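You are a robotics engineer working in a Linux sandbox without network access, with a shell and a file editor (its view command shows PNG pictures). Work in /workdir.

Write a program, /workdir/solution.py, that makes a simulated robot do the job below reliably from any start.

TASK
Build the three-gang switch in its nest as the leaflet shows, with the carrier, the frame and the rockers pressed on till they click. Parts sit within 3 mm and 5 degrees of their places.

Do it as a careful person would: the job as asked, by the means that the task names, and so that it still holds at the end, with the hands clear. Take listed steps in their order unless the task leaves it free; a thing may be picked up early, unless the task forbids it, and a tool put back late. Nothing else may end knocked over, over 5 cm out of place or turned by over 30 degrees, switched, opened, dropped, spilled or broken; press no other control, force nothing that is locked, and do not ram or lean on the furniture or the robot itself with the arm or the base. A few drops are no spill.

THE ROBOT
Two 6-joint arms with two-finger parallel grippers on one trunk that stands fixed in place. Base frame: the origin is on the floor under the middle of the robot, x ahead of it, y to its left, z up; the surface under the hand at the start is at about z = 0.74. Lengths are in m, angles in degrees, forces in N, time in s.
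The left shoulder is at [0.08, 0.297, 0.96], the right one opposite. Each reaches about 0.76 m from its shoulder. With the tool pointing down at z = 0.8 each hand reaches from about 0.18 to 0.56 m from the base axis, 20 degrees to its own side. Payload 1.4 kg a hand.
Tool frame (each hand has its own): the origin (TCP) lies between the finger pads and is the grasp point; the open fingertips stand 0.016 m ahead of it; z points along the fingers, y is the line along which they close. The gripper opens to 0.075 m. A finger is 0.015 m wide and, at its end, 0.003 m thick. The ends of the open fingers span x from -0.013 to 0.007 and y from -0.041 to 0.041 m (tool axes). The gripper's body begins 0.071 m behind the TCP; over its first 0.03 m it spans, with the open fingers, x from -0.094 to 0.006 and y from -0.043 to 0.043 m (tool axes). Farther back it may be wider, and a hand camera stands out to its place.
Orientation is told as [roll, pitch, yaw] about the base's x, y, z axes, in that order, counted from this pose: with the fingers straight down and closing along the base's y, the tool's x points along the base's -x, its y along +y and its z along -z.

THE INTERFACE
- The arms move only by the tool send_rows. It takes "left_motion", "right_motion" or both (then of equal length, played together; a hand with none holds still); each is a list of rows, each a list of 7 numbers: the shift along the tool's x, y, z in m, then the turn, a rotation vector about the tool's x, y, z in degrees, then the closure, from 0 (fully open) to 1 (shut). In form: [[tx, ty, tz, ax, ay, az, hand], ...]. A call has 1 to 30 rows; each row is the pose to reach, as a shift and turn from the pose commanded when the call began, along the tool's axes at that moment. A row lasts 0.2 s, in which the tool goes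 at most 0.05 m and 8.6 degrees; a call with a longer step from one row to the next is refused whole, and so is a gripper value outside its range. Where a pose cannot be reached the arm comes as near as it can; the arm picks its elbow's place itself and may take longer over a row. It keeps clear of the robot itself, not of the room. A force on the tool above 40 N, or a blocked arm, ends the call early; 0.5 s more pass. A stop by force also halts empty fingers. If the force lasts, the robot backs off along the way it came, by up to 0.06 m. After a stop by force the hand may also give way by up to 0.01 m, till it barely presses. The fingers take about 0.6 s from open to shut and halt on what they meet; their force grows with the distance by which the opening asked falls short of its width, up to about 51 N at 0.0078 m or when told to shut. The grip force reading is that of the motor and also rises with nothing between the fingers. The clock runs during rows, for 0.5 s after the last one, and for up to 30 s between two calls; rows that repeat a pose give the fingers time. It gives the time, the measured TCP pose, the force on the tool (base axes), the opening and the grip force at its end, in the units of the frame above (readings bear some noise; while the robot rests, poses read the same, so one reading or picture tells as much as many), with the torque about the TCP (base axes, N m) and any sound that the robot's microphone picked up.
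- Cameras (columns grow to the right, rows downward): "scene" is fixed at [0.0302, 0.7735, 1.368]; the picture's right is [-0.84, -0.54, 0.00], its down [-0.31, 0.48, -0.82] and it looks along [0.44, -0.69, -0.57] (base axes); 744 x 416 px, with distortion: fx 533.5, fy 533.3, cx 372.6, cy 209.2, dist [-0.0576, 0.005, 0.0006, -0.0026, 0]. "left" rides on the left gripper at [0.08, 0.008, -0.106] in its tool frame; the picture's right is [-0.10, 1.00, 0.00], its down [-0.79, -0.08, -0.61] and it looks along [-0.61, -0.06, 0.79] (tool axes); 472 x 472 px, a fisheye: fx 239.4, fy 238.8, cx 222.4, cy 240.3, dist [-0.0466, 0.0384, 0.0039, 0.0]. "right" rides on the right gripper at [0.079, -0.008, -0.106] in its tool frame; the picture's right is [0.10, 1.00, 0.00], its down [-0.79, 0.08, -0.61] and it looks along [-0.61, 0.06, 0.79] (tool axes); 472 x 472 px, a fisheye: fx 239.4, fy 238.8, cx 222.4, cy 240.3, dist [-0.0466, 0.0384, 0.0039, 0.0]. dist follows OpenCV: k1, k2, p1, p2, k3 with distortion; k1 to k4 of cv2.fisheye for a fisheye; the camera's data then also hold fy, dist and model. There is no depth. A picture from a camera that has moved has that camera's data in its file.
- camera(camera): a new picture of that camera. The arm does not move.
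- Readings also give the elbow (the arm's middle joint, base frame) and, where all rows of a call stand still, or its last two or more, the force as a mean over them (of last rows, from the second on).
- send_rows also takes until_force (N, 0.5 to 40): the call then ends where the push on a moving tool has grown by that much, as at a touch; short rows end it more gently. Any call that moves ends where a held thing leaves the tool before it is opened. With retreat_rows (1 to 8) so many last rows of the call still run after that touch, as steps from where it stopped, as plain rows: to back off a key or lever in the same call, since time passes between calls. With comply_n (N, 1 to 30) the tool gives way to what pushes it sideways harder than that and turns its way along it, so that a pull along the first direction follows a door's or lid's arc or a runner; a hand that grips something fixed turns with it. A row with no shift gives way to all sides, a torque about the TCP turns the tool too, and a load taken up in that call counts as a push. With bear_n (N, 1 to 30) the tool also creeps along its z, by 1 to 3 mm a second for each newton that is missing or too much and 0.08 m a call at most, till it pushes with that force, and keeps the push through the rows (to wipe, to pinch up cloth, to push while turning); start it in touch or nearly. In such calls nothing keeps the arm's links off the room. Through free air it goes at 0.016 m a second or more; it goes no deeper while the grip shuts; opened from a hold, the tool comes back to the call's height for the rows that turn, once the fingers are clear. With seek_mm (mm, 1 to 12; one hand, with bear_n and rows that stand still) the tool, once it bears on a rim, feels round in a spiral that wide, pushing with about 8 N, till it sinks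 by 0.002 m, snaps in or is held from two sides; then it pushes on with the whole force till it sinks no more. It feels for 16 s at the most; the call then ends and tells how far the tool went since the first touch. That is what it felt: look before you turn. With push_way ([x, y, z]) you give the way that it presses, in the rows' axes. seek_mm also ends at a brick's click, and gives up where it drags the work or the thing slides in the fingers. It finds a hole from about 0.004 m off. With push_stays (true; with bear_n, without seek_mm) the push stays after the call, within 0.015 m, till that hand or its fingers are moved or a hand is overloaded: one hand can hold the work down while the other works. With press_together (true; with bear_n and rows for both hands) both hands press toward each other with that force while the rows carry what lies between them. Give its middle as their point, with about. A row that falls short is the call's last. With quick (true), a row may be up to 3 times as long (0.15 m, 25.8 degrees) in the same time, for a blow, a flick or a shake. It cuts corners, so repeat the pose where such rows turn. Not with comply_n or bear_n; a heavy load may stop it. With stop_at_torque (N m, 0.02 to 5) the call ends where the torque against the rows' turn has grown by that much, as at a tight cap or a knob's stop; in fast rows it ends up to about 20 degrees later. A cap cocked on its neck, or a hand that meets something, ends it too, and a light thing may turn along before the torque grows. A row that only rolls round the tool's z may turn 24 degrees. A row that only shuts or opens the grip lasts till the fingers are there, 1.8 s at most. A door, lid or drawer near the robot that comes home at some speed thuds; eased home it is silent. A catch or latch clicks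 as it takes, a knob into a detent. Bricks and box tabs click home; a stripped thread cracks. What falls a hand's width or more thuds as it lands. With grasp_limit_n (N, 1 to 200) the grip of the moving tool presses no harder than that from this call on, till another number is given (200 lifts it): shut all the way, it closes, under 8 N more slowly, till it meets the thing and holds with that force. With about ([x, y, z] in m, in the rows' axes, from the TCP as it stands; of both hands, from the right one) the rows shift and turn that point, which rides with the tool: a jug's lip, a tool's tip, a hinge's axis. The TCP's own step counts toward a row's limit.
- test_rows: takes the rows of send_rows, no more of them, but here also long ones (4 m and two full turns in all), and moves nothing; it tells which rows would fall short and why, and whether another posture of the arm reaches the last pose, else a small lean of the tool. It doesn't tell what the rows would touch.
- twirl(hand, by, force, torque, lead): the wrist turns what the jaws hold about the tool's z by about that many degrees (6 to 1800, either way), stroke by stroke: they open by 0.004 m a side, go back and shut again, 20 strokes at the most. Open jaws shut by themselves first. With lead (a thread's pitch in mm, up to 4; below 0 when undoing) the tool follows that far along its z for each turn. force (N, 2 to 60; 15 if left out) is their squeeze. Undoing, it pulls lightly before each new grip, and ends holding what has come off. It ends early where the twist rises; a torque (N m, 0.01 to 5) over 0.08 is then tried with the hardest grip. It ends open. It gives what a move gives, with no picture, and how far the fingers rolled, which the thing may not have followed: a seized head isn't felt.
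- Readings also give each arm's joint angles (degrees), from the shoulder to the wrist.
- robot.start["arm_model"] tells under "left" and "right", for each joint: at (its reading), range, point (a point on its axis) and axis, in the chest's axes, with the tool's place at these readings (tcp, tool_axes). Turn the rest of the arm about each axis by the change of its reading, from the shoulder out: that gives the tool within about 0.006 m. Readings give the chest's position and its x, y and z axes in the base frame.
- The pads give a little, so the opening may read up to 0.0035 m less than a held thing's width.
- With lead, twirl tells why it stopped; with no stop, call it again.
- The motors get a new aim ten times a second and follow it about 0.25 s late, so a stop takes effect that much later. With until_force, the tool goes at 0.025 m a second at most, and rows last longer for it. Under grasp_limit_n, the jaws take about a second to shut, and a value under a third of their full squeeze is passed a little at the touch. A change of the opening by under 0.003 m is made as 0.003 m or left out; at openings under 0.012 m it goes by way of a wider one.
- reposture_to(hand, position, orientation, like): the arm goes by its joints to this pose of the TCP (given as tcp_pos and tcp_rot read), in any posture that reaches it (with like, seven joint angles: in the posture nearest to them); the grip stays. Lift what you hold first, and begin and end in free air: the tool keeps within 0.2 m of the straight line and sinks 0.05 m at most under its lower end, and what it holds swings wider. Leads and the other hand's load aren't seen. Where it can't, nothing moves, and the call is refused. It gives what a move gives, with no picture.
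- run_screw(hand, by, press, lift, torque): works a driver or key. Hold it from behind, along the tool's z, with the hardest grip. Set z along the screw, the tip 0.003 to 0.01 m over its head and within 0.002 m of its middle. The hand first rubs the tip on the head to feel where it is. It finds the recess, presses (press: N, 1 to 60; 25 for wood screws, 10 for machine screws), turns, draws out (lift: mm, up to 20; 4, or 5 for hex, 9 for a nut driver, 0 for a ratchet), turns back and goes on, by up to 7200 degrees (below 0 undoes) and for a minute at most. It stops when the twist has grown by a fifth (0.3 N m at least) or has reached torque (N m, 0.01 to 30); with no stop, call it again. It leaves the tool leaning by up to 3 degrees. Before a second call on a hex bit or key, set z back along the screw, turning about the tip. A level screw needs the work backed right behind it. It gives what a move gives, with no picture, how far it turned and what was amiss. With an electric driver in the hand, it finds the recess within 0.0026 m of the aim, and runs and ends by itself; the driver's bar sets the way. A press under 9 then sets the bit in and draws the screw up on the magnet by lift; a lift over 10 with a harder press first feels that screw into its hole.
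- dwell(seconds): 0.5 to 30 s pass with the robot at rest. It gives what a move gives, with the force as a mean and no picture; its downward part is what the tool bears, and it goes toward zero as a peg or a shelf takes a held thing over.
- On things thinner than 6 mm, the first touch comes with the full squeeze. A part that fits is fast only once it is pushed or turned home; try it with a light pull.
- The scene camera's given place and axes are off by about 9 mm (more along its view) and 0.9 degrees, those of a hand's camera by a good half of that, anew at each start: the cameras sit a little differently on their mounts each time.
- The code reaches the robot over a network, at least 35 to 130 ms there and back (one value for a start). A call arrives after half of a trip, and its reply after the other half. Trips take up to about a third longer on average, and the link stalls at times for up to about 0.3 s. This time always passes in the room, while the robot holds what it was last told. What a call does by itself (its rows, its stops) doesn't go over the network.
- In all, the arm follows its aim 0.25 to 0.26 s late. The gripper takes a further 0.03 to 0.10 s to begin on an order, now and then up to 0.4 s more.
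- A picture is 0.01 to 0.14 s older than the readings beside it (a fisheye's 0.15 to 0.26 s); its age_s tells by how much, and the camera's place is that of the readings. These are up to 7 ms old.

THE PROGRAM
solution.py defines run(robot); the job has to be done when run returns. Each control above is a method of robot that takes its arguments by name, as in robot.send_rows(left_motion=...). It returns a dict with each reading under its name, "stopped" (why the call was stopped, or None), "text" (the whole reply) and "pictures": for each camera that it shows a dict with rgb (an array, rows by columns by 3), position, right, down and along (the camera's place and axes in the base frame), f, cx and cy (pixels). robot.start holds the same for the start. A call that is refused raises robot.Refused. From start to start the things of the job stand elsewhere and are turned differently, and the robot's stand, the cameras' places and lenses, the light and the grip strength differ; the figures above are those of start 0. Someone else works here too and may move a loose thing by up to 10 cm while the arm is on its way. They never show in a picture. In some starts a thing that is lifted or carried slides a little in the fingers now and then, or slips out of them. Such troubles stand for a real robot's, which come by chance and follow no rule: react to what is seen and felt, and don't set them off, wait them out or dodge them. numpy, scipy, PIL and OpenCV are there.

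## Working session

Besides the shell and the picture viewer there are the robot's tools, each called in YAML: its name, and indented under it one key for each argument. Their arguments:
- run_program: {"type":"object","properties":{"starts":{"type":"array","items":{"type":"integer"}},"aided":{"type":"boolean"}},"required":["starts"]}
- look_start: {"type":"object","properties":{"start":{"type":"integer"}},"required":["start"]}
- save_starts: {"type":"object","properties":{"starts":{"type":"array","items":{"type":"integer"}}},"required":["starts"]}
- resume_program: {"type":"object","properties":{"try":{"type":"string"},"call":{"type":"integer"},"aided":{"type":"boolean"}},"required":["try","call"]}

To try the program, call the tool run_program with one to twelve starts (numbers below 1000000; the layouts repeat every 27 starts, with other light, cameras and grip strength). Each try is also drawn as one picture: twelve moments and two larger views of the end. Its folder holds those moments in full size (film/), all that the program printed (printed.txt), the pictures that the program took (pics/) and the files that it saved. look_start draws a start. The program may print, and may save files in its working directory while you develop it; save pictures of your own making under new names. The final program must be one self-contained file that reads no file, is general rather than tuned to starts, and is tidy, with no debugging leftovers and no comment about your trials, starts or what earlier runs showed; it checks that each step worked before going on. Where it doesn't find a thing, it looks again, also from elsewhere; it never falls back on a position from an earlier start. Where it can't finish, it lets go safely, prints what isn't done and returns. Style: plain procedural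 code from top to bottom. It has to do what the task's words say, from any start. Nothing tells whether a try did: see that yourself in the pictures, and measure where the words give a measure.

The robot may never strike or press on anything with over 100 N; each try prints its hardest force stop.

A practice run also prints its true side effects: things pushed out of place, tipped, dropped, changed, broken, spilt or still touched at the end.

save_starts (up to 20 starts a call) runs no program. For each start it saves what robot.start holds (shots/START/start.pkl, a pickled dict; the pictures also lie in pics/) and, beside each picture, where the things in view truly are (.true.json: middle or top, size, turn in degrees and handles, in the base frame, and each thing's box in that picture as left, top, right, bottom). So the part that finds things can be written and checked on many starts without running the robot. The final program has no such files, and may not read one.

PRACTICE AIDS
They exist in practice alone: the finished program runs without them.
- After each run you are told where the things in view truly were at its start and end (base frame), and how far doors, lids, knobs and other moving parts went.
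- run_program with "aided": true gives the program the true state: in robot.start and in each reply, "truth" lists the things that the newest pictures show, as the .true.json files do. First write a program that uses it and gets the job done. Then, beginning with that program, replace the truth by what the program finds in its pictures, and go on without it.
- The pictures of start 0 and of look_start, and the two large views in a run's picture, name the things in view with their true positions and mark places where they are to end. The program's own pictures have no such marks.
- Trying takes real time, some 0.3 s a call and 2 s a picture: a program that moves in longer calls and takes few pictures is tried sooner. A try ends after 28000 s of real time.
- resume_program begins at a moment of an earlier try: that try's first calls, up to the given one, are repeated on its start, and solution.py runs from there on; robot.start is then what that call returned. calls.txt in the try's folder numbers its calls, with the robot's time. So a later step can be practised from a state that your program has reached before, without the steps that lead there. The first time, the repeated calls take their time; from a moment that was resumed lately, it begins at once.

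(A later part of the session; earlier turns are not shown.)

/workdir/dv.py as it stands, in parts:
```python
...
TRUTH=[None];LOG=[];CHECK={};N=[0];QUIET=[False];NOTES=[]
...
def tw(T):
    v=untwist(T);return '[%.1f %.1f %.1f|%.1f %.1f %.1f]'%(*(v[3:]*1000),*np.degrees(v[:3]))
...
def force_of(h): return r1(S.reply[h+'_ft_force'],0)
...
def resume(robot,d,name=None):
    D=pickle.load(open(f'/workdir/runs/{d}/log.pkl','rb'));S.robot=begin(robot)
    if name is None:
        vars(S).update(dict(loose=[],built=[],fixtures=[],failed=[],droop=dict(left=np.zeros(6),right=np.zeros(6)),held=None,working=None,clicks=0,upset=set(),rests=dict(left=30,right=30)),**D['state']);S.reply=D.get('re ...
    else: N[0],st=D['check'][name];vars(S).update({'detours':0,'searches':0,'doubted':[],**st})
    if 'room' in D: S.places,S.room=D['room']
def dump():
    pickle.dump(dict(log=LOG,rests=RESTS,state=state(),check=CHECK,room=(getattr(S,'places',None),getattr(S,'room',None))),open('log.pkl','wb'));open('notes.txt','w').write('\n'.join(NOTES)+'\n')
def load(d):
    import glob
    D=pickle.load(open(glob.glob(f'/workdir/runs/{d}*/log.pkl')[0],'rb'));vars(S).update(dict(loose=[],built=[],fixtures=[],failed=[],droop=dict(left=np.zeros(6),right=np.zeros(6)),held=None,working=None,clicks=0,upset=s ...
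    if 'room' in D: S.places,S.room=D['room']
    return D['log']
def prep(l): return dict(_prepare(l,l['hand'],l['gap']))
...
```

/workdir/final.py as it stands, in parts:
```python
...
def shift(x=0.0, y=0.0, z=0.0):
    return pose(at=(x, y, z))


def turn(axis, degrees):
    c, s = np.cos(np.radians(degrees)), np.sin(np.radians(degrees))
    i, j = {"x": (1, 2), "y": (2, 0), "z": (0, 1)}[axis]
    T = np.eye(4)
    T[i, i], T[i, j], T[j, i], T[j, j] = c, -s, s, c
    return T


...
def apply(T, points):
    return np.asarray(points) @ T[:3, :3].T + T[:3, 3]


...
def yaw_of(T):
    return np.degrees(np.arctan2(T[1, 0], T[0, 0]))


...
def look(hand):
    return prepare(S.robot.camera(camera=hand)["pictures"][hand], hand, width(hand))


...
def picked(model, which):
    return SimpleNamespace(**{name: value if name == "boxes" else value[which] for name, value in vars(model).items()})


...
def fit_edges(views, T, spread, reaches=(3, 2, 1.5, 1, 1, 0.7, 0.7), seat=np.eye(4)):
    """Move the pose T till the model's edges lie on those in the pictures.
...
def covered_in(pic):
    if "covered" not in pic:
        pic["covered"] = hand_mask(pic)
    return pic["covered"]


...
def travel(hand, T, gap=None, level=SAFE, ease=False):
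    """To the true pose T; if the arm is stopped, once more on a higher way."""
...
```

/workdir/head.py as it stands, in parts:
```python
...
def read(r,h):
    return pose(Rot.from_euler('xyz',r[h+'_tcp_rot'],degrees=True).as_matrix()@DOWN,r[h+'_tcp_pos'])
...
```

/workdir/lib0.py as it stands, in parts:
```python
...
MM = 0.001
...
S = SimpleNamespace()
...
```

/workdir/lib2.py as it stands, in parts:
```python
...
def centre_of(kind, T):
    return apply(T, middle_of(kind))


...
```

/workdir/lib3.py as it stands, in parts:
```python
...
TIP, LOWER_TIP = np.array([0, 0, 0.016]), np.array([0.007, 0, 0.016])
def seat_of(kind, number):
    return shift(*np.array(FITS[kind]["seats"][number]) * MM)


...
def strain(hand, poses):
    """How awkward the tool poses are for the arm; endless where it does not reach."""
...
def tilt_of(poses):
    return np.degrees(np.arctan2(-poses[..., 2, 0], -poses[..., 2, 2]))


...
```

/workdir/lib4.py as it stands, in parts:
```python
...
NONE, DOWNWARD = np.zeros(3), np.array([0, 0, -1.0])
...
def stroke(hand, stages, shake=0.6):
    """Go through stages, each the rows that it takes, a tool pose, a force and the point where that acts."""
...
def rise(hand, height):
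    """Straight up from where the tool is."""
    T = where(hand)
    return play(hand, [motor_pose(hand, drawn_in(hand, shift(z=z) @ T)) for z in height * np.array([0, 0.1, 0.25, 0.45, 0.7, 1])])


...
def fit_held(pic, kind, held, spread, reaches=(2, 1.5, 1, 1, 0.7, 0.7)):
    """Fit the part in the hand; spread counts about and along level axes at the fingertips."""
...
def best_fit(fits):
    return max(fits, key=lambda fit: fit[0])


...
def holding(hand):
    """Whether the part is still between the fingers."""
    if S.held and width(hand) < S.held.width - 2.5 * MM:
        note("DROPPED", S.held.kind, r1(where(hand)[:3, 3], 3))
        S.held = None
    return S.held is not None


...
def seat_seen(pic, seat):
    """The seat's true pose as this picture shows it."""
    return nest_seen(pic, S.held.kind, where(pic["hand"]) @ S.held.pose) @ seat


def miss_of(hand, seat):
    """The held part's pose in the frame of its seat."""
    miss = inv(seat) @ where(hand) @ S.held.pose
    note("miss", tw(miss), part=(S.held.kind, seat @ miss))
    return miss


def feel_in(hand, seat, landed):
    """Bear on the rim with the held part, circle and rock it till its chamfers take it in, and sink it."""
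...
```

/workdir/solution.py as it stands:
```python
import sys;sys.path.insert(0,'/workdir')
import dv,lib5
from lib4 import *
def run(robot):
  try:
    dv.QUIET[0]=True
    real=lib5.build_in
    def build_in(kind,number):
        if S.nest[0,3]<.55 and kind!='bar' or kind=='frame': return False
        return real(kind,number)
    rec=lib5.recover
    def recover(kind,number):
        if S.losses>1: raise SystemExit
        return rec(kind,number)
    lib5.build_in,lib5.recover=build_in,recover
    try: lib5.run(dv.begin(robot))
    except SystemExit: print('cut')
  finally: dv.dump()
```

View /workdir/v/a.png

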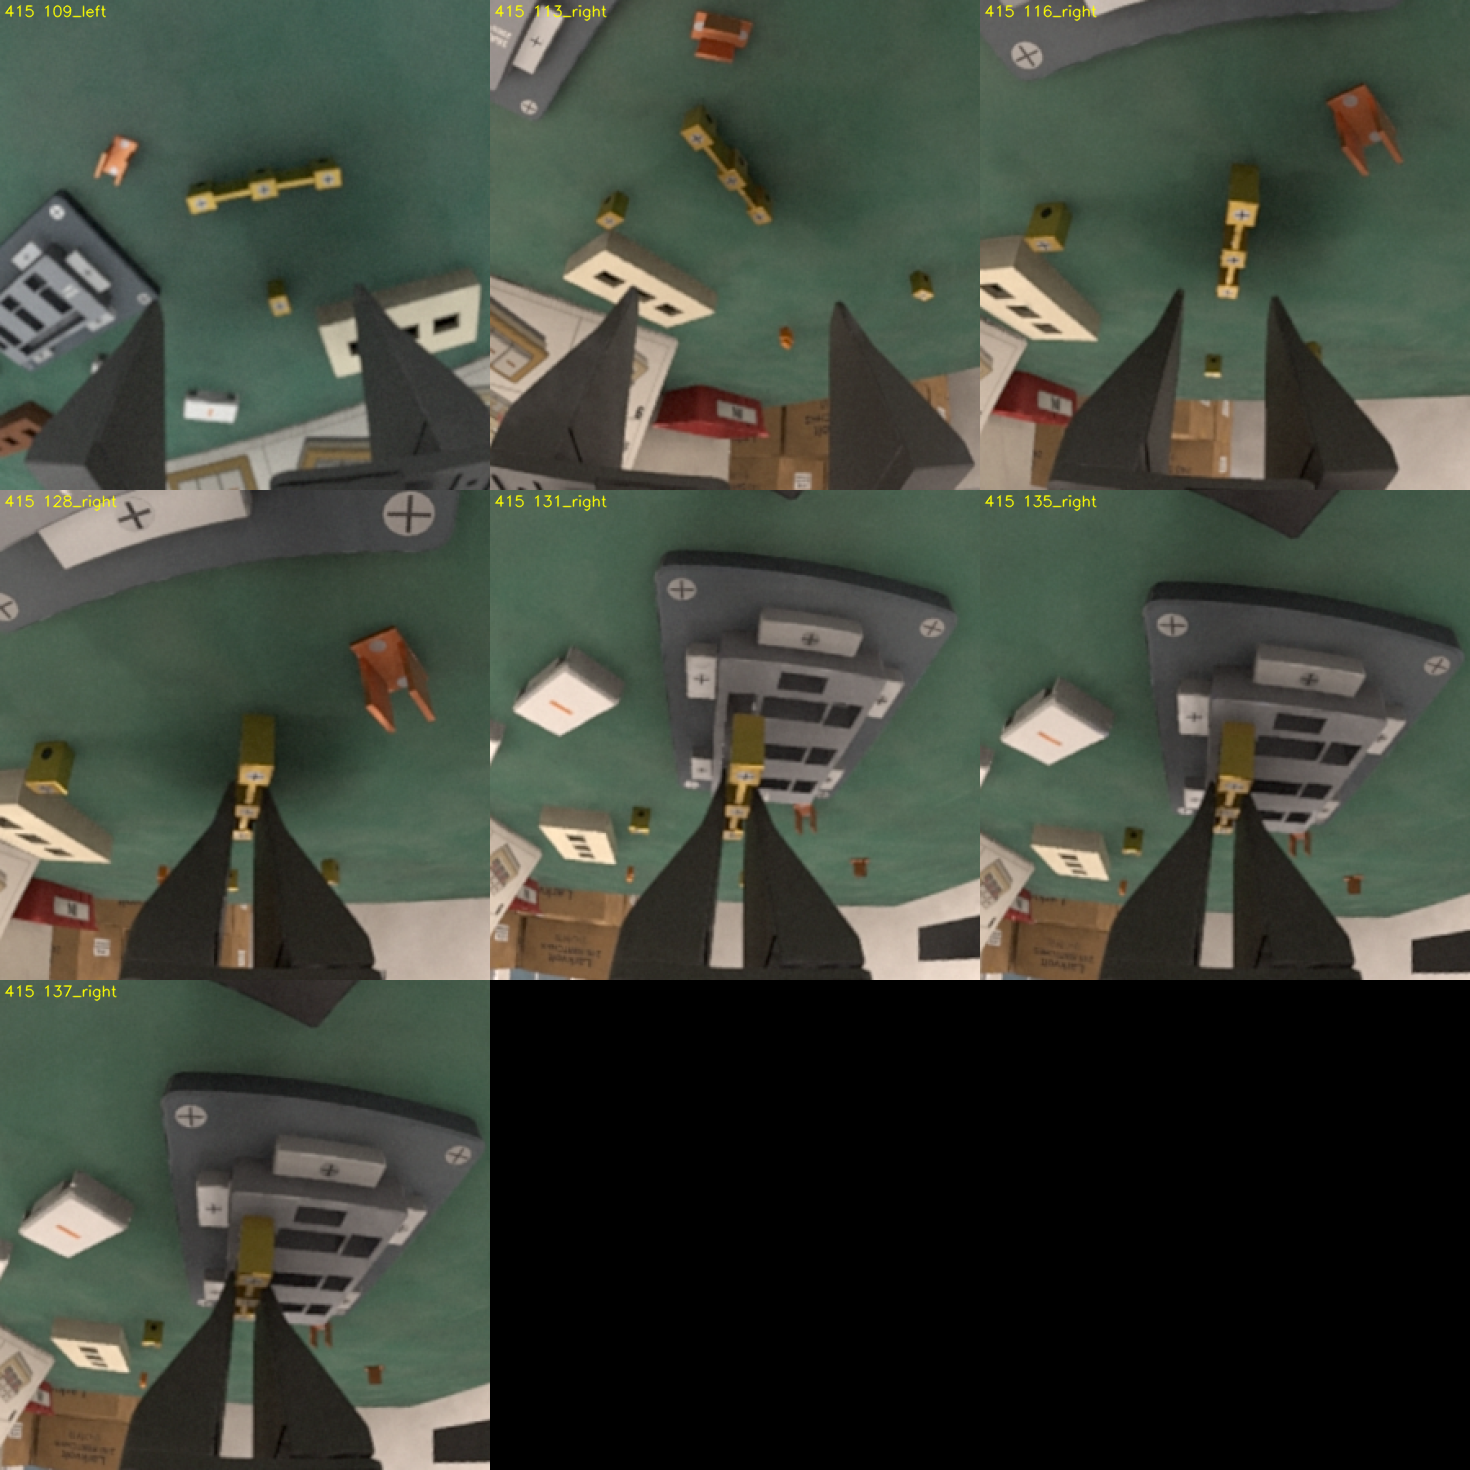

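```bash
cd /workdir; grep -n "MODELS = " -A42 lib2.py | cut -c1-200; cat t40.py | head -40; python - <<'E'
import dv,pickle
L=dv.load('061_start415')
l=L[43];print(l.keys());print([t for t in l['truth'] if 'bar' in t.get('name','')] , l['tag'])
E
ls runs/060_start415/pics/13[157]*; cat runs/060_start415/pics/135_right.json | head -c 600
```

```text
34:MODELS = {
35-    "bar": solid([([(x, 0, 1.6, 18, 12, 9) for x in GANGS] + [(0, 0, 1.6, 17.3, 60, 2.1)], 0.2)], dot_edges("bar")),
36-    "contact": solid([([(0, 0, 2, 3.3, 12, 20.6)] + [(s * 5.25, 0, 3.3, 18, 1.5, 13) for s in (-1, 1)], 0)],
37-                     dot_edges("contact"), 1),
38-    "terminal": solid([([(0, 0, 1.5, 18, 14, 10)], 0.4)], dot_edges("terminal"), 1),
39-    "lamp": solid([([(0, 0, 0, 12.5, 8, 14)], 0.3), ([(0, 0, 12.5, 17.8, 7.1, 12.8)], 1.6)], (), 1),
40-    "carrier": solid([(ring(13, 18, 109, 57, 79.75, 16.25) + [(s * 15, 0, 13, 18, 10.25, 16.25) for s in (-1, 1)]
41-                       + ring(0, 13, 109, 57, 104.6, 52.6), 0.3)], (), 2),
42-    "toggle": solid([([(0, 0, 17.4, 26, 23.8, 19.7)], 1.1), ([(0, 0, 12, 17.4, 19, 15)], 0.3), ([(0, 0, 0, 12, 4, 4)], 1.1)]),
43-    "frame": solid([(ring(3.4, 9, 118, 71.7, 91, 45.8), 1.2), (ring(0, 3.4, 113, 61, 109.5, 57.5), 0)], (), 2),
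44-    "rocker": solid([([(0, 0, 6, 12, 28.7, 44)], 1.3),
45-                     ([(0, s * 21, 0.2, 6, 28.4, 2) for s in (-1, 1)] + ring(0, 6, 28, 25, 24.4, 20.4), 0)],
46-                    rectangle(0, 0, 12.1, 12, 2.5), 1.5),
47-    "holder": solid([([(0, 0, 0, 22, 140, 44)], 0)], [edge for x in (-48, 0, 48) for edge in rectangle(x, 0, 22.1, 20.5, 16.5)], 3),
48-    "rest": solid([([(s * 52, 0, 0, 14, 12, 76) for s in (-1, 1)] + [(0, 0, 0, 4, 92, 20)], 0)], (), 3),
49-}
50-HULLS = {kind: spans([(0, 0, 0, *model.boxes.max((0, 1))[[2, 0, 1]] * [1, 2, 2] / MM)]) for kind, model in MODELS.items()}
51-HULLS.update({kind: MODELS[kind].boxes for kind in ("carrier", "toggle", "frame", "rest")},
52-             contact=spans([(0, 0, 0, 3.3, 12, 20.6), (0, 0, 0, 18, 12, 13)]))
53-NEST_BOXES = spans([HOUSING_BOX, (0, 0, -24, -13, 150, 92), (0, 0, -14, -6.6, 125, 30), (0, 0, -14, -6.6, 90, 73)])
54-# Colours as stretches in (redness, blueness, lightness).
55-BRASS = [((0.06, -0.3, 0.5), (0.13, -0.65, 0.3)), ((0.13, -0.65, 0.3), (0.08, -1.35, -0.3)), ((0.05, -0.5, -0.2), (0, -1.1, -0.8))]
56-BROWN = [((0.2, -0.1, 0.1), (0.42, -0.3, -0.3)), ((0.42, -0.3, -0.3), (0.4, -0.5, -1.3))]
57-COLOURS = {
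58-    "bar": BRASS, "terminal": BRASS, "holder": BROWN, "rest": BROWN,
59-    "contact": [((0.25, -0.2, 0.4), (0.55, -0.45, 0)), ((0.55, -0.45, 0), (1.0, -0.8, -1.1)), ((0.3, -0.3, -0.2), (0.42, -0.55, -0.9))],
60-    "lamp": [((0.4, -0.7, 0.4), (0.58, -1.4, -0.1)), ((0.4, -0.85, -0.4), (0.6, -1.6, -0.6))],
61-    "carrier": [((0, -0.13, 1), (0, -0.16, 0.1))],
62-    "toggle": [((-0.04, 0.02, -0.15), (-0.04, 0.02, -1.4))],
63-    "frame": [((0.11, -0.42, 0.7), (0.13, -0.6, -0.1))],
64-    "rocker": [((-0.03, 0, 1.1), (-0.04, 0, 0.3))],
65-}
66-
67-
68-def corners(boxes):
69-    return np.stack([np.stack([boxes[:, a, 0], boxes[:, b, 1], boxes[:, c, 2]], -1)
70-                     for a, b, c in itertools.product((0, 1), repeat=3)], 1)
71-
72-
73-def size_of(kind):
74-    return MODELS[kind].boxes.max((0, 1)) * [2, 2, 1]
75-
76-
import glob,re,sys
for d in sorted(glob.glob('runs/'+sys.argv[1]+'*')):
    L=[l.rstrip() for l in open(d+'/notes.txt')];cur=None;out=[]
    for l in L:
        w=l.split()
        if l.startswith('== held'): cur=[w[2]];out.append(cur)
        elif len(w)>1 and w[1]=='miss' and cur is not None:
            v=re.search(r'\[(.*?)\|',l).group(1)
            if cur[-1].startswith(w[0]): cur.pop()
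            cur.append(w[0]+' '+v)
        elif len(w)>1 and w[1]=='anchored': cur.append('x A'+w[2])
        elif len(w)>1 and w[1]=='held' and cur and len(cur)>1 and not cur[0][:3] in('car','fra'): cur.append('x |')
    print(d[9:],'; '.join(c[0]+' '+','.join('(%s)'%x.split(' ',1)[1] for x in c[1:]) for c in out if len(c)>2 and len(c)<9))
dict_keys(['position', 'right', 'down', 'along', 'f', 'cx', 'cy', 'fy', 'dist', 'model', 'age_s', 'rgb', 'hand', 'gap', 'q', 'pose', 'truth', 'tag', 'built', 'call', 'nest', 'notes', 'part'])
[{'name': 'common bar', 'centre': [0.536, -0.076, 0.768], 'size': [0.072, 0.009, 0.018], 'yaw': 90.0, 'tilt': 9, 'foot_top_z': [0.754, 0.783]}] work_in
runs/060_start415/pics/1311_right.json
runs/060_start415/pics/1311_right.png
runs/060_start415/pics/1313_right.json
runs/060_start415/pics/1313_right.png
runs/060_start415/pics/1315_right.json
runs/060_start415/pics/1315_right.png
runs/060_start415/pics/1317_right.json
runs/060_start415/pics/1317_right.png
runs/060_start415/pics/131_right.json
runs/060_start415/pics/131_right.png
runs/060_start415/pics/1350_right.json
runs/060_start415/pics/1350_right.png
runs/060_start415/pics/1352_right.json
runs/060_start415/pics/1352_right.png
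runs/060_start415/pics/1355_left.json
runs/060_start415/pics/1355_left.png
runs/060_start415/pics/1357_left.json
runs/060_start415/pics/1357_left.png
runs/060_start415/pics/1359_left.json
runs/060_start415/pics/1359_left.png
runs/060_start415/pics/135_right.json
runs/060_start415/pics/135_right.png
runs/060_start415/pics/1371_left.json
runs/060_start415/pics/1371_left.png
runs/060_start415/pics/1374_right.json
runs/060_start415/pics/1374_right.png
runs/060_start415/pics/1376_right.json
runs/060_start415/pics/1376_right.png
runs/060_start415/pics/1378_right.json
runs/060_start415/pics/1378_right.png
runs/060_start415/pics/137_right.json
runs/060_start415/pics/137_right.png
{"position": [0.5402, -0.2059, 0.8255], "right": [-0.9986, -0.0495, -0.0171], "down": [-0.0317, 0.3121, 0.9495], "along": [-0.0417, 0.9488, -0.3131], "f": 239.4, "cx": 222.4, "cy": 240.3, "fy": 238.8, "dist": [-0.0466, 0.0384, 0.0039, 0.0], "model": "fisheye", "age_s": 0.211}
```

```bash
cd /workdir; cat > t58.py <<'E'
import sys,glob,pickle,time,dv,numpy as np
from lib4 import *
dv.QUIET[0]=True
out=[]
for d in sorted(glob.glob('runs/0[456]*')):
    try: D=pickle.load(open(d+'/log.pkl','rb'))
    except Exception: continue
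    if 'held bar0' not in D.get('check',{}): continue
    st=D['check']['held bar0'][1];rows=[]
    for i,l in enumerate(D['log']):
        if l['built'] or l['call']<D['check']['held bar0'][0]-2 or l['tag'] not in('work_in','note_grip'): continue
        t=[t for t in l['truth'] or [] if 'bar' in t.get('name','')]
        rows.append((i,l,t[0] if t else None))
    res=[n for l in D['log'] for n in l.get('notes',[]) if n.startswith('RESULT bar')]
    T=[r[1] for r in rows if r[1]['tag']=='note_grip']
    print(d[5:],'tilt %.0f'%tilt_of(inv(st['held'].pose)),' '.join('%s:%s/%s'%(r[1]['tag'][0],r[2] and r[2]['centre'][2],r[2] and r[2].get('tilt')) for r in rows),[x.split()[3] for x in res])
    out.append((d,st,rows))
pickle.dump(out,open('bars.pkl','wb'))
E
time python t58.py
```

```text
040_start108 tilt 36 n:0.75/0 w:0.784/1 w:0.773/1 w:0.768/8 ['inf']
040_start109 tilt 24 n:0.749/0 w:0.781/1 w:0.773/1 w:0.767/1 ['0.0']
040_start110 tilt 24 n:0.749/1 w:0.783/1 w:0.765/1 ['0.1']
040_start111 tilt 12 n:0.749/0 w:0.777/1 w:0.766/1 ['-0.1']
040_start112 tilt 30 n:0.749/1 w:0.783/1 w:0.766/3 w:0.767/5 w:0.768/8 w:0.773/11 w:0.786/0 w:0.765/2 ['0.1']
040_start113 tilt 33 n:0.749/0 w:0.78/1 w:0.763/0 ['0.2']
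040_start114 tilt 15 n:0.749/0 w:0.778/1 w:0.766/1 ['-0.2']
040_start115 tilt 42 n:0.749/1 w:0.785/1 w:0.766/4 w:0.765/4 w:0.765/3 w:0.764/2 w:0.784/4 w:0.766/4 w:0.765/3 w:0.765/3 w:0.765/2 w:0.781/4 w:0.769/7 w:0.767/6 w:0.769/9 ['inf']
040_start116 tilt 18 n:0.749/0 w:0.786/1 w:0.764/1 ['-0.1']
041_start135 tilt 42 n:0.749/0 n:0.745/90 ['inf']
041_start136 tilt 33 n:0.749/1 w:0.779/1 w:0.766/0 ['inf', '0.4']
041_start142 tilt 47 n:0.749/0 n:0.768/9 ['inf']
041_start143 tilt 18 n:0.749/1 n:0.769/90 ['inf']
043_start146 tilt 18 n:0.749/1 w:0.786/1 w:0.765/1 ['0.0']
043_start147 tilt 27 n:0.749/1 w:0.783/1 w:0.768/1 ['-0.0']
043_start152 tilt 18 n:0.749/1 w:0.783/1 w:0.766/1 ['inf', '0.1']
043_start154 tilt 24 n:0.749/1 w:0.781/1 w:0.764/0 ['inf', '-0.1']
043_start155 tilt 24 n:0.749/0 w:0.775/1 w:0.766/2 w:0.786/1 w:0.765/1 ['0.1']
043_start157 tilt 24 n:0.749/1 w:0.78/1 w:0.771/3 w:0.765/3 ['0.3']
044_start173 tilt 18 n:0.749/0 w:0.781/0 w:0.766/3 w:0.783/0 w:0.766/1 ['0.4']
044_start175 tilt 27 n:0.749/1 w:0.78/0 w:0.765/1 ['0.0']
044_start176 tilt 21 n:0.749/0 w:0.781/1 w:0.763/0 ['0.1']
044_start178 tilt 15 n:0.749/2 w:0.783/1 w:0.764/1 ['-0.0']
044_start180 tilt 27 n:0.749/1 w:0.777/1 w:0.765/1 ['0.0']
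044_start183 tilt 15 n:0.749/0 w:0.779/1 w:0.764/1 ['-0.1']
044_start185 tilt 24 n:0.749/2 w:0.779/1 w:0.765/0 ['0.1']
047_start177 tilt 24 n:0.749/0 w:0.783/1 w:0.764/0 ['0.5']
047_start186 tilt 27 n:0.749/0 w:0.783/0 w:0.766/1 ['0.2']
047_start188 tilt 18 n:0.749/1 w:0.781/1 w:0.765/4 ['-0.0']
047_start189 tilt 42 n:0.749/1 w:0.782/1 w:0.764/1 ['0.2']
047_start190 tilt 24 n:0.749/2 w:0.777/1 w:0.765/1 ['0.1']
047_start191 tilt 24 n:0.749/1 w:0.78/1 w:0.765/2 ['0.3']
047_start193 tilt 27 n:0.749/0 w:0.781/1 w:0.764/1 ['0.2']
047_start195 tilt 15 n:0.749/1 w:0.776/1 w:0.766/0 ['-0.1']
049_start187 tilt 24 n:0.749/0 w:0.781/0 w:0.765/0 ['0.4']
049_start194 tilt 15 n:0.749/1 w:0.785/1 w:0.765/1 ['-0.1']
049_start196 tilt 48 n:0.749/2 w:0.787/1 w:0.763/0 ['0.3']
049_start197 tilt 0 n:0.749/1 w:0.779/1 w:0.763/1 ['inf', '-0.3']
049_start213 tilt 27 n:0.749/1 w:0.779/1 w:0.765/0 ['0.2']
049_start218 tilt 21 n:0.749/1 w:0.779/0 w:0.766/1 ['inf', '0.3']
049_start220 tilt -9 n:0.749/0 w:0.781/1 w:0.765/3 ['0.4']
055_start287 tilt 27 n:0.749/0 w:0.781/1 w:0.773/1 w:0.768/0 ['0.1']
055_start289 tilt 42 n:0.75/1 w:0.78/1 w:0.764/1 ['0.2']
055_start290 tilt 24 n:0.749/0 w:0.781/1 w:0.764/0 ['0.2']
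055_start292 tilt 24 n:0.749/2 w:0.785/0 w:0.765/0 ['0.2']
055_start293 tilt 24 n:0.75/2 w:0.779/1 w:0.764/0 ['0.0']
055_start295 tilt -6 n:0.749/0 w:0.781/1 w:0.765/1 ['0.2']
055_start302 tilt 36 n:0.749/2 w:0.78/1 w:0.763/0 ['0.1']
055_start304 tilt 45 n:0.749/0 w:0.781/1 w:0.764/1 ['inf', '0.1']
056_start301 tilt 30 n:0.749/0 w:0.78/1 w:0.764/0 ['0.3']
056_start306 tilt 15 n:0.749/1 w:0.778/1 w:0.767/1 ['0.0']
056_start313 tilt 15 n:0.749/1 w:0.781/1 w:0.764/1 ['0.3']
056_start318 tilt 15 n:0.749/0 w:0.789/1 w:0.766/1 ['0.1']
056_start322 tilt 24 n:0.749/0 w:0.779/1 w:0.765/0 ['0.2']
057_start309 tilt 18 n:0.749/1 w:0.784/1 w:0.764/0 ['-0.0']
061_start412 tilt 48 n:0.75/0 w:0.777/1 w:0.763/0 ['0.1']
061_start415 tilt 36 n:0.749/0 w:0.78/1 w:0.768/9 w:0.766/6 ['0.2']
real	0m11.009s
user	0m3.493s
sys	0m3.978s
```

```bash
cd /workdir; cat > t59.py <<'E'
import sys,glob,pickle,time,dv,numpy as np
from lib4 import *
dv.QUIET[0]=True
out=pickle.load(open('bars.pkl','rb'))
def full(pic,kind,held,spread,shares=(-0.025,0,0.025),pitches=(-8,-4,0,4,8)):
    sight=centre_of(kind,held)-S.mount[pic['hand']][:3,3]
    guesses=[shift(*sight*share)@shift(*TIP)@turn('y',pitch)@shift(*-TIP)@held for share,pitch in itertools.product(shares,pitches)]
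    return best_fit(fit_held(pic,kind,T,spread,(3,2,1.5,1,1,0.7,0.7)) for T in guesses)
E=[]
for d,st,rows in out:
    if len(sys.argv)>1 and not any(a in d for a in sys.argv[1:]): continue
    vars(S).update(st);held=st['held'].pose;cur=held;line=[]
    for i,l,t in rows:
        if l['tag']!='work_in' or 'nest' not in l or not t or l['call']<=0: continue
        pic=dv.prep(l);h=pic['hand']
        H=[x for x in l['truth'] if 'housing' in x['name']]
        if not H: continue
        H=H[0];yaw=H['yaw'];yaw+=180*round((yaw_of(l['nest'])-yaw)/180)
        N=shift(*H['centre'][:2],0.764)@turn('z',yaw);true=apply(inv(N),t['centre'])
        tool=pic['pose']@inv(S.mount[h])
        def err(T):
            M=inv(l['nest'])@tool@T
            return (apply(M,[0,0,0.009])-true)/MM,np.degrees(np.arcsin(M[2,0]))
        t0=time.time();sc,cur=full(pic,'bar',cur,(0.4,3,0.4,3,0.5,2));e0,p0=err(held);e1,p1=err(cur)
        E.append((tilt_of(inv(held)),*e0[[0,2]],*e1[[0,2]],abs(p0)-t['tilt'],abs(p1)-t['tilt'],sc))
        line.append('old %.1f %.1f p%.0f new %.1f %.1f p%.0f (%.2f) true p%d'%(e0[0],e0[2],p0,e1[0],e1[2],p1,sc,t['tilt']))
    if line and (len(sys.argv)>1 or tilt_of(inv(held))>=30): print(d[5:],'%.0f'%tilt_of(inv(held)),' | '.join(line))
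E=np.array(E)
for lo,hi in((-20,29),(29,60)):
    m=(E[:,0]>lo)&(E[:,0]<=hi);print(lo,hi,m.sum(),np.round(np.sqrt((E[m,1:]**2).mean(0)),2),np.round(E[m,1:].mean(0),2))
print(time.time()-t0)
E
time python t59.py
```

```text
-20 29 10 [1.29 1.47 1.27 1.44 0.62 0.69 0.69] [-0.16  0.78 -0.8   0.15 -0.49 -0.37  0.69]
29 60 0 [nan nan nan nan nan nan nan] [nan nan nan nan nan nan nan]
0.350543737411499/workdir/t59.py:30: RuntimeWarning: Mean of empty slice.
  m=(E[:,0]>lo)&(E[:,0]<=hi);print(lo,hi,m.sum(),np.round(np.sqrt((E[m,1:]**2).mean(0)),2),np.round(E[m,1:].mean(0),2))
numpy/_core/_methods.py:136: RuntimeWarning: invalid value encountered in divide
  ret = um.true_divide(

real	0m5.075s
user	0m4.475s
sys	0m0.404s
```

```bash
cd /workdir; python - <<'E'
import re
s=open('t58.py').read()
s=s.replace("    out.append((d,st,rows))","    H=[x for l in D['log'] for x in l['truth'] or [] if 'housing' in x['name']]\n    if H: out.append((d,st,rows,H[0]))")
open('t58.py','w').write(s)
s=open('t59.py').read()
s=s.replace("for d,st,rows in out","for d,st,rows,H in out").replace("""        H=[x for x in l['truth'] if 'housing' in x['name']]
        if not H: continue
        H=H[0];yaw""","        yaw")
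open('t59.py','w').write(s)
E
python t58.py >/dev/null; time python t59.py
```

```text
040_start113 33 old -1.1 0.9 p0 new -2.1 1.4 p1 (0.72) true p1 | old -0.2 0.1 p0 new 1.5 -0.5 p-0 (0.58) true p0
047_start189 42 old -0.2 0.5 p-1 new -3.1 0.9 p-1 (0.71) true p1 | old 0.7 0.3 p-0 new 3.0 1.7 p-8 (0.61) true p1
055_start289 42 old -0.9 0.5 p1 new -2.7 0.8 p1 (0.74) true p1 | old 0.2 0.6 p0 new 2.9 1.1 p9 (0.67) true p1
055_start302 36 old -3.6 2.6 p1 new -1.9 1.8 p0 (0.76) true p1 | old -3.5 1.3 p0 new -1.9 0.7 p0 (0.64) true p0
-20 29 41 [1.46 1.15 1.13 1.01 0.94 0.8  0.69] [-0.55 -0.01 -0.47 -0.07 -0.58 -0.29  0.68]
29 60 15 [1.68 2.27 2.15 1.9  3.74 4.54 0.68] [-0.79 -0.46 -0.41  0.05 -1.94 -0.76  0.68]
0.24426054954528809
real	0m15.357s
user	0m14.681s
sys	0m0.264s
```

```bash
cd /workdir; python - <<'E'
s=open('t58.py').read()
s=s.replace("if H: out.append((d,st,rows,H[0]))","out.append((d,st,rows,H[0] if H else None))")
open('t58.py','w').write(s)
E
python t58.py >/dev/null; cat > t60.py <<'E'
import sys,glob,pickle,time,dv,numpy as np
from lib4 import *
dv.QUIET[0]=True
out=pickle.load(open('bars.pkl','rb'))
def pivot_of(pic,kind,held):
    top=picked(MODELS[kind],MODELS[kind].points[:,2]>13*MM)
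    views=[(pic,S.mount[pic['hand']],top,covered_in(pic))]
    frame=shift(*apply(held,[0,0,0.014]))
    fits=[fit_edges(views,frame@turn('y',pitch),(0.3,2,0.3,0.7,0.4,0.7),(2,1.5,1,1,0.7,0.7),inv(frame)@held)[::-1] for pitch in range(-12,13,3)]
    return best_fit(fits),[f[0] for f in fits]
E=[]
for d,st,rows,H in out:
    vars(S).update(st);held=st['held'].pose;line=[];show=False
    for i,l,t in rows:
        if l['tag']!='work_in' or 'nest' not in l or not t or l['call']<=0: continue
        pic=dv.prep(l);h=pic['hand'];tool=pic['pose']@inv(S.mount[h])
        (sc,T),all_=pivot_of(pic,'bar',held)
        p=np.degrees(np.arcsin((inv(l['nest'])@tool@T)[2,0]))
        E.append((tilt_of(inv(held)),abs(p)-t['tilt'],sc));show|=abs(abs(p)-t['tilt'])>2 or t['tilt']>3
        line.append('%.1f(%.2f/%.2f)t%d'%(p,sc,all_[4],t['tilt']))
    if show: print(d[5:],'%.0f'%tilt_of(inv(held)),' '.join(line))
E=np.array(E)
for lo,hi in((-20,29),(29,60)):
    m=(E[:,0]>lo)&(E[:,0]<=hi);print(lo,hi,m.sum(),np.round(np.sqrt((E[m,1:]**2).mean(0)),2),np.round(E[m,1:].mean(0),2))
E
time python t60.py
```

```text
040_start108 36 -0.6(0.67/0.67)t1 -0.7(0.62/0.62)t1 -0.9(0.42/0.42)t8
040_start112 30 0.4(0.71/0.71)t1 0.3(0.70/0.70)t3 2.5(0.70/0.69)t5 2.4(0.68/0.65)t8 -0.7(0.69/0.69)t11 -0.1(0.69/0.69)t0 4.7(0.65/0.51)t2
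040_start115 42 -0.6(0.78/0.78)t1 -10.9(0.76/0.56)t4 -12.0(0.80/0.56)t4 -12.9(0.81/0.54)t3 -13.0(0.79/0.55)t2 -11.1(0.79/0.56)t4 -10.5(0.72/0.52)t4 -10.5(0.72/0.50)t3 -11.5(0.73/0.51)t3 -12.2(0.68/0.50)t2 -10.1(0.68/0.54)t4 -11.2(0.53/0.47)t7 -6.6(0.61/0.43)t6 -4.0(0.52/0.30)t9
044_start173 18 -0.2(0.77/0.77)t0 -0.3(0.75/0.75)t3 -0.3(0.76/0.76)t0 -0.2(0.74/0.74)t1
047_start188 18 0.5(0.81/0.81)t1 -3.0(0.77/0.73)t4
049_start196 48 -5.0(0.69/0.38)t1 -5.3(0.67/0.46)t0
055_start304 45 -5.1(0.71/0.58)t1 0.2(0.75/0.75)t1
061_start412 48 -1.3(0.68/0.68)t1 -10.9(0.82/0.73)t0
061_start415 36 1.2(0.70/0.61)t1 -8.6(0.67/0.48)t9 -4.2(0.67/0.55)t6
-20 29 89 [0.64 0.74] [-0.36  0.73]
29 60 45 [5.01 0.71] [1.65 0.71]
real	0m10.015s
user	0m9.220s
sys	0m0.327s
```

```bash
cd /workdir; cat > ex5.py <<'E'
import sys;sys.path.insert(0,'/workdir')
import dv,lib5
from lib5 import *
RUN='061_start415'
def truth():
    t=[t for t in dv.TRUTH[0] if 'bar' in t['name']];return '%s/%s'%(t[0]['centre'],t[0].get('tilt')) if t else '?'
def shove(hand,seat):
    tool,at,way=seat@shift(z=4.5*MM)@inv(S.held.pose),seat[:3,3],seat[:3,0]
    st=[(3,shift(*way*3*MM*s)@tool,3*s*way+3*DOWNWARD,at) for s in (0,1,1,-1,-1,0.6,-0.6,0)]
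    stroke(hand,st+[(4,shift(z=-3.5*MM)@tool,4*DOWNWARD,at)])
def run(robot):
  try:
    dv.resume(robot,RUN,'held bar0');dv.QUIET[0]=True;hand=S.working
    seat=seat_of('bar',0)
    seat=min((seat@f for f in FLIPS),key=lambda s:strain(hand,S.nest@s@inv(S.held.pose)))
    for bias in (3,-3,4,-4,2,-2,5,-5,0,3,-3):
        travel(hand,shift(z=0.0225)@S.nest@seat@inv(S.held.pose),ease=True)
        pic=look(hand);aim=shift(*S.nest[:3,0]*bias*MM)@seat_seen(pic,seat)
        feel_in(hand,aim,False);pic=look(hand);a=truth();m=tw(miss_of(hand,seat_seen(pic,seat)))
        shove(hand,aim);pic=look(hand);print(bias,a,m,'->',truth(),tw(miss_of(hand,seat_seen(pic,seat))),force_of(hand))
        rise(hand,0.02)
        if not holding(hand): break
  finally: dv.dump()
E
cp ex5.py solution.py
```

```text
(no output)
```

resume_program:
  try: "061_start415"
  call: 99
  aided: true

```text
start 415: the program ran to its end; ended at 469 s after 88 calls; force stops 0; side effects: gang bar is still touched; picture: runs/062_start415/film.png
truly, at the start (base frame, m): common bar middle [0.527, 0.095, 0.749], turned 73.0 degrees; neon lamp block middle [0.646, 0.279, 0.749], turned 164.0 degrees; screw terminal middle [0.588, 0.291, 0.749], turned -17.0 degrees; seesaw contact middle [0.351, -0.134, 0.749], turned 30.0 degrees; plunger toggle middle [0.376, -0.069, 0.753], turned 161.0 degrees; screw terminal middle [0.5, 0.261, 0.749], turned 109.0 degrees; seesaw contact middle [0.479, 0.042, 0.749], turned 30.0 degrees; plunger toggle middle [0.393, -0.257, 0.753], turned 139.0 degrees; screw terminal middle [0.597, 0.067, 0.749], turned 168.0 degrees; seesaw contact middle [0.385, 0.176, 0.749], turned -59.0 degrees; plunger toggle middle [0.539, -0.187, 0.753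], turned 156.0 degrees; toggle carrier middle [0.663, 0.129, 0.749], turned -99.0 degrees; gold frame middle [0.559, -0.489, 0.752], turned -106.0 degrees; white rocker middle [0.682, -0.041, 0.746], turned -41.0 degrees; white rocker middle [0.609, -0.079, 0.746], turned 127.0 degrees; white rocker middle [0.471, -0.255, 0.746], turned 69.0 degrees
truly, at the end (base frame, m): common bar middle [0.547, -0.071, 0.777], turned 90.0 degrees; neon lamp block middle [0.646, 0.279, 0.749], turned 164.0 degrees; screw terminal middle [0.588, 0.291, 0.749], turned -17.0 degrees; seesaw contact middle [0.351, -0.134, 0.749], turned 30.0 degrees; plunger toggle middle [0.376, -0.069, 0.753], turned 161.0 degrees; screw terminal middle [0.5, 0.261, 0.749], turned 109.0 degrees; seesaw contact middle [0.479, 0.042, 0.749], turned 30.0 degrees; plunger toggle middle [0.393, -0.257, 0.753], turned 139.0 degrees; screw terminal middle [0.597, 0.067, 0.749], turned 168.0 degrees; seesaw contact middle [0.385, 0.176, 0.749], turned -59.0 degrees; plunger toggle middle [0.539, -0.187, 0.753], turned 156.0 degrees; toggle carrier middle [0.663, 0.129, 0.749], turned -99.0 degrees; gold frame middle [0.559, -0.489, 0.752], turned -106.0 degrees; white rocker middle [0.682, -0.041, 0.746], turned -41.0 degrees; white rocker middle [0.609, -0.079, 0.746], turned 127.0 degrees; white rocker middle [0.471, -0.255, 0.746], turned 69.0 degrees
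3 [0.536, -0.079, 0.769]/9 [-6.9 0.2 5.3|-0.3 0.7 -0.3] -> [0.535, -0.07, 0.767]/7 [2.8 0.9 4.0|-0.2 -0.8 0.6] [3.0, 0.0, 6.0]
-3 [0.535, -0.07, 0.764]/2 [2.0 0.9 1.0|0.0 -0.0 -0.6] -> [0.535, -0.071, 0.764]/2 [1.7 1.7 0.8|0.0 0.2 -0.2] [-0.0, -1.0, 5.0]
4 [0.536, -0.081, 0.769]/10 [-9.2 0.2 4.3|-0.3 0.8 -0.5] -> [0.535, -0.071, 0.768]/8 [1.9 0.6 3.9|-0.2 -0.7 0.4] [4.0, 2.0, 6.0]
-4 [0.535, -0.072, 0.768]/8 [0.6 1.2 3.4|-0.1 1.1 -0.1] -> [0.535, -0.07, 0.767]/7 [2.0 1.3 2.9|0.1 0.3 -0.2] [5.0, -0.0, 6.0]
2 [0.535, -0.078, 0.769]/9 [-6.0 1.2 4.1|-0.3 1.2 -0.2] -> [0.535, -0.07, 0.767]/7 [2.1 1.0 3.0|-0.1 -0.5 0.4] [4.0, 1.0, 5.0]
-2 [0.536, -0.076, 0.768]/9 [-4.3 0.5 3.3|-0.3 1.4 -0.5] -> [0.535, -0.07, 0.767]/7 [2.3 1.4 2.0|-0.2 0.1 -0.1] [-4.0, -1.0, 4.0]
5 [0.536, -0.083, 0.769]/10 [-11.4 0.2 3.7|-0.8 1.2 -0.3] -> [0.536, -0.08, 0.769]/10 [-8.4 0.6 3.8|-0.7 1.0 -0.2] [3.0, 0.0, 7.0]
-5 [0.547, -0.07, 0.771]/8 [2.9 -12.2 4.7|-2.3 0.3 -0.2] -> [0.547, -0.07, 0.771]/8 [2.5 -12.2 4.2|-2.4 0.3 -0.3] [6.0, 1.0, 6.0]
0 [0.535, -0.077, 0.768]/9 [-4.9 1.4 2.7|0.2 1.2 -0.3] -> [0.535, -0.071, 0.768]/8 [1.8 0.8 1.8|0.0 0.1 0.2] [3.0, 0.0, 4.0]
3 [0.536, -0.08, 0.769]/10 [-7.9 0.3 3.1|-0.7 1.2 -0.0] -> [0.536, -0.074, 0.768]/9 [-2.0 0.5 2.6|-0.7 0.4 0.2] [3.0, -0.0, 5.0]
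-3 [0.548, -0.075, 0.77]/7 [-3.1 -12.2 3.2|-2.1 0.8 -1.0] -> [0.548, -0.07, 0.769]/5 [2.3 -11.9 1.9|-2.2 0.1 -0.1] [-2.0, -1.0, 3.0]
```

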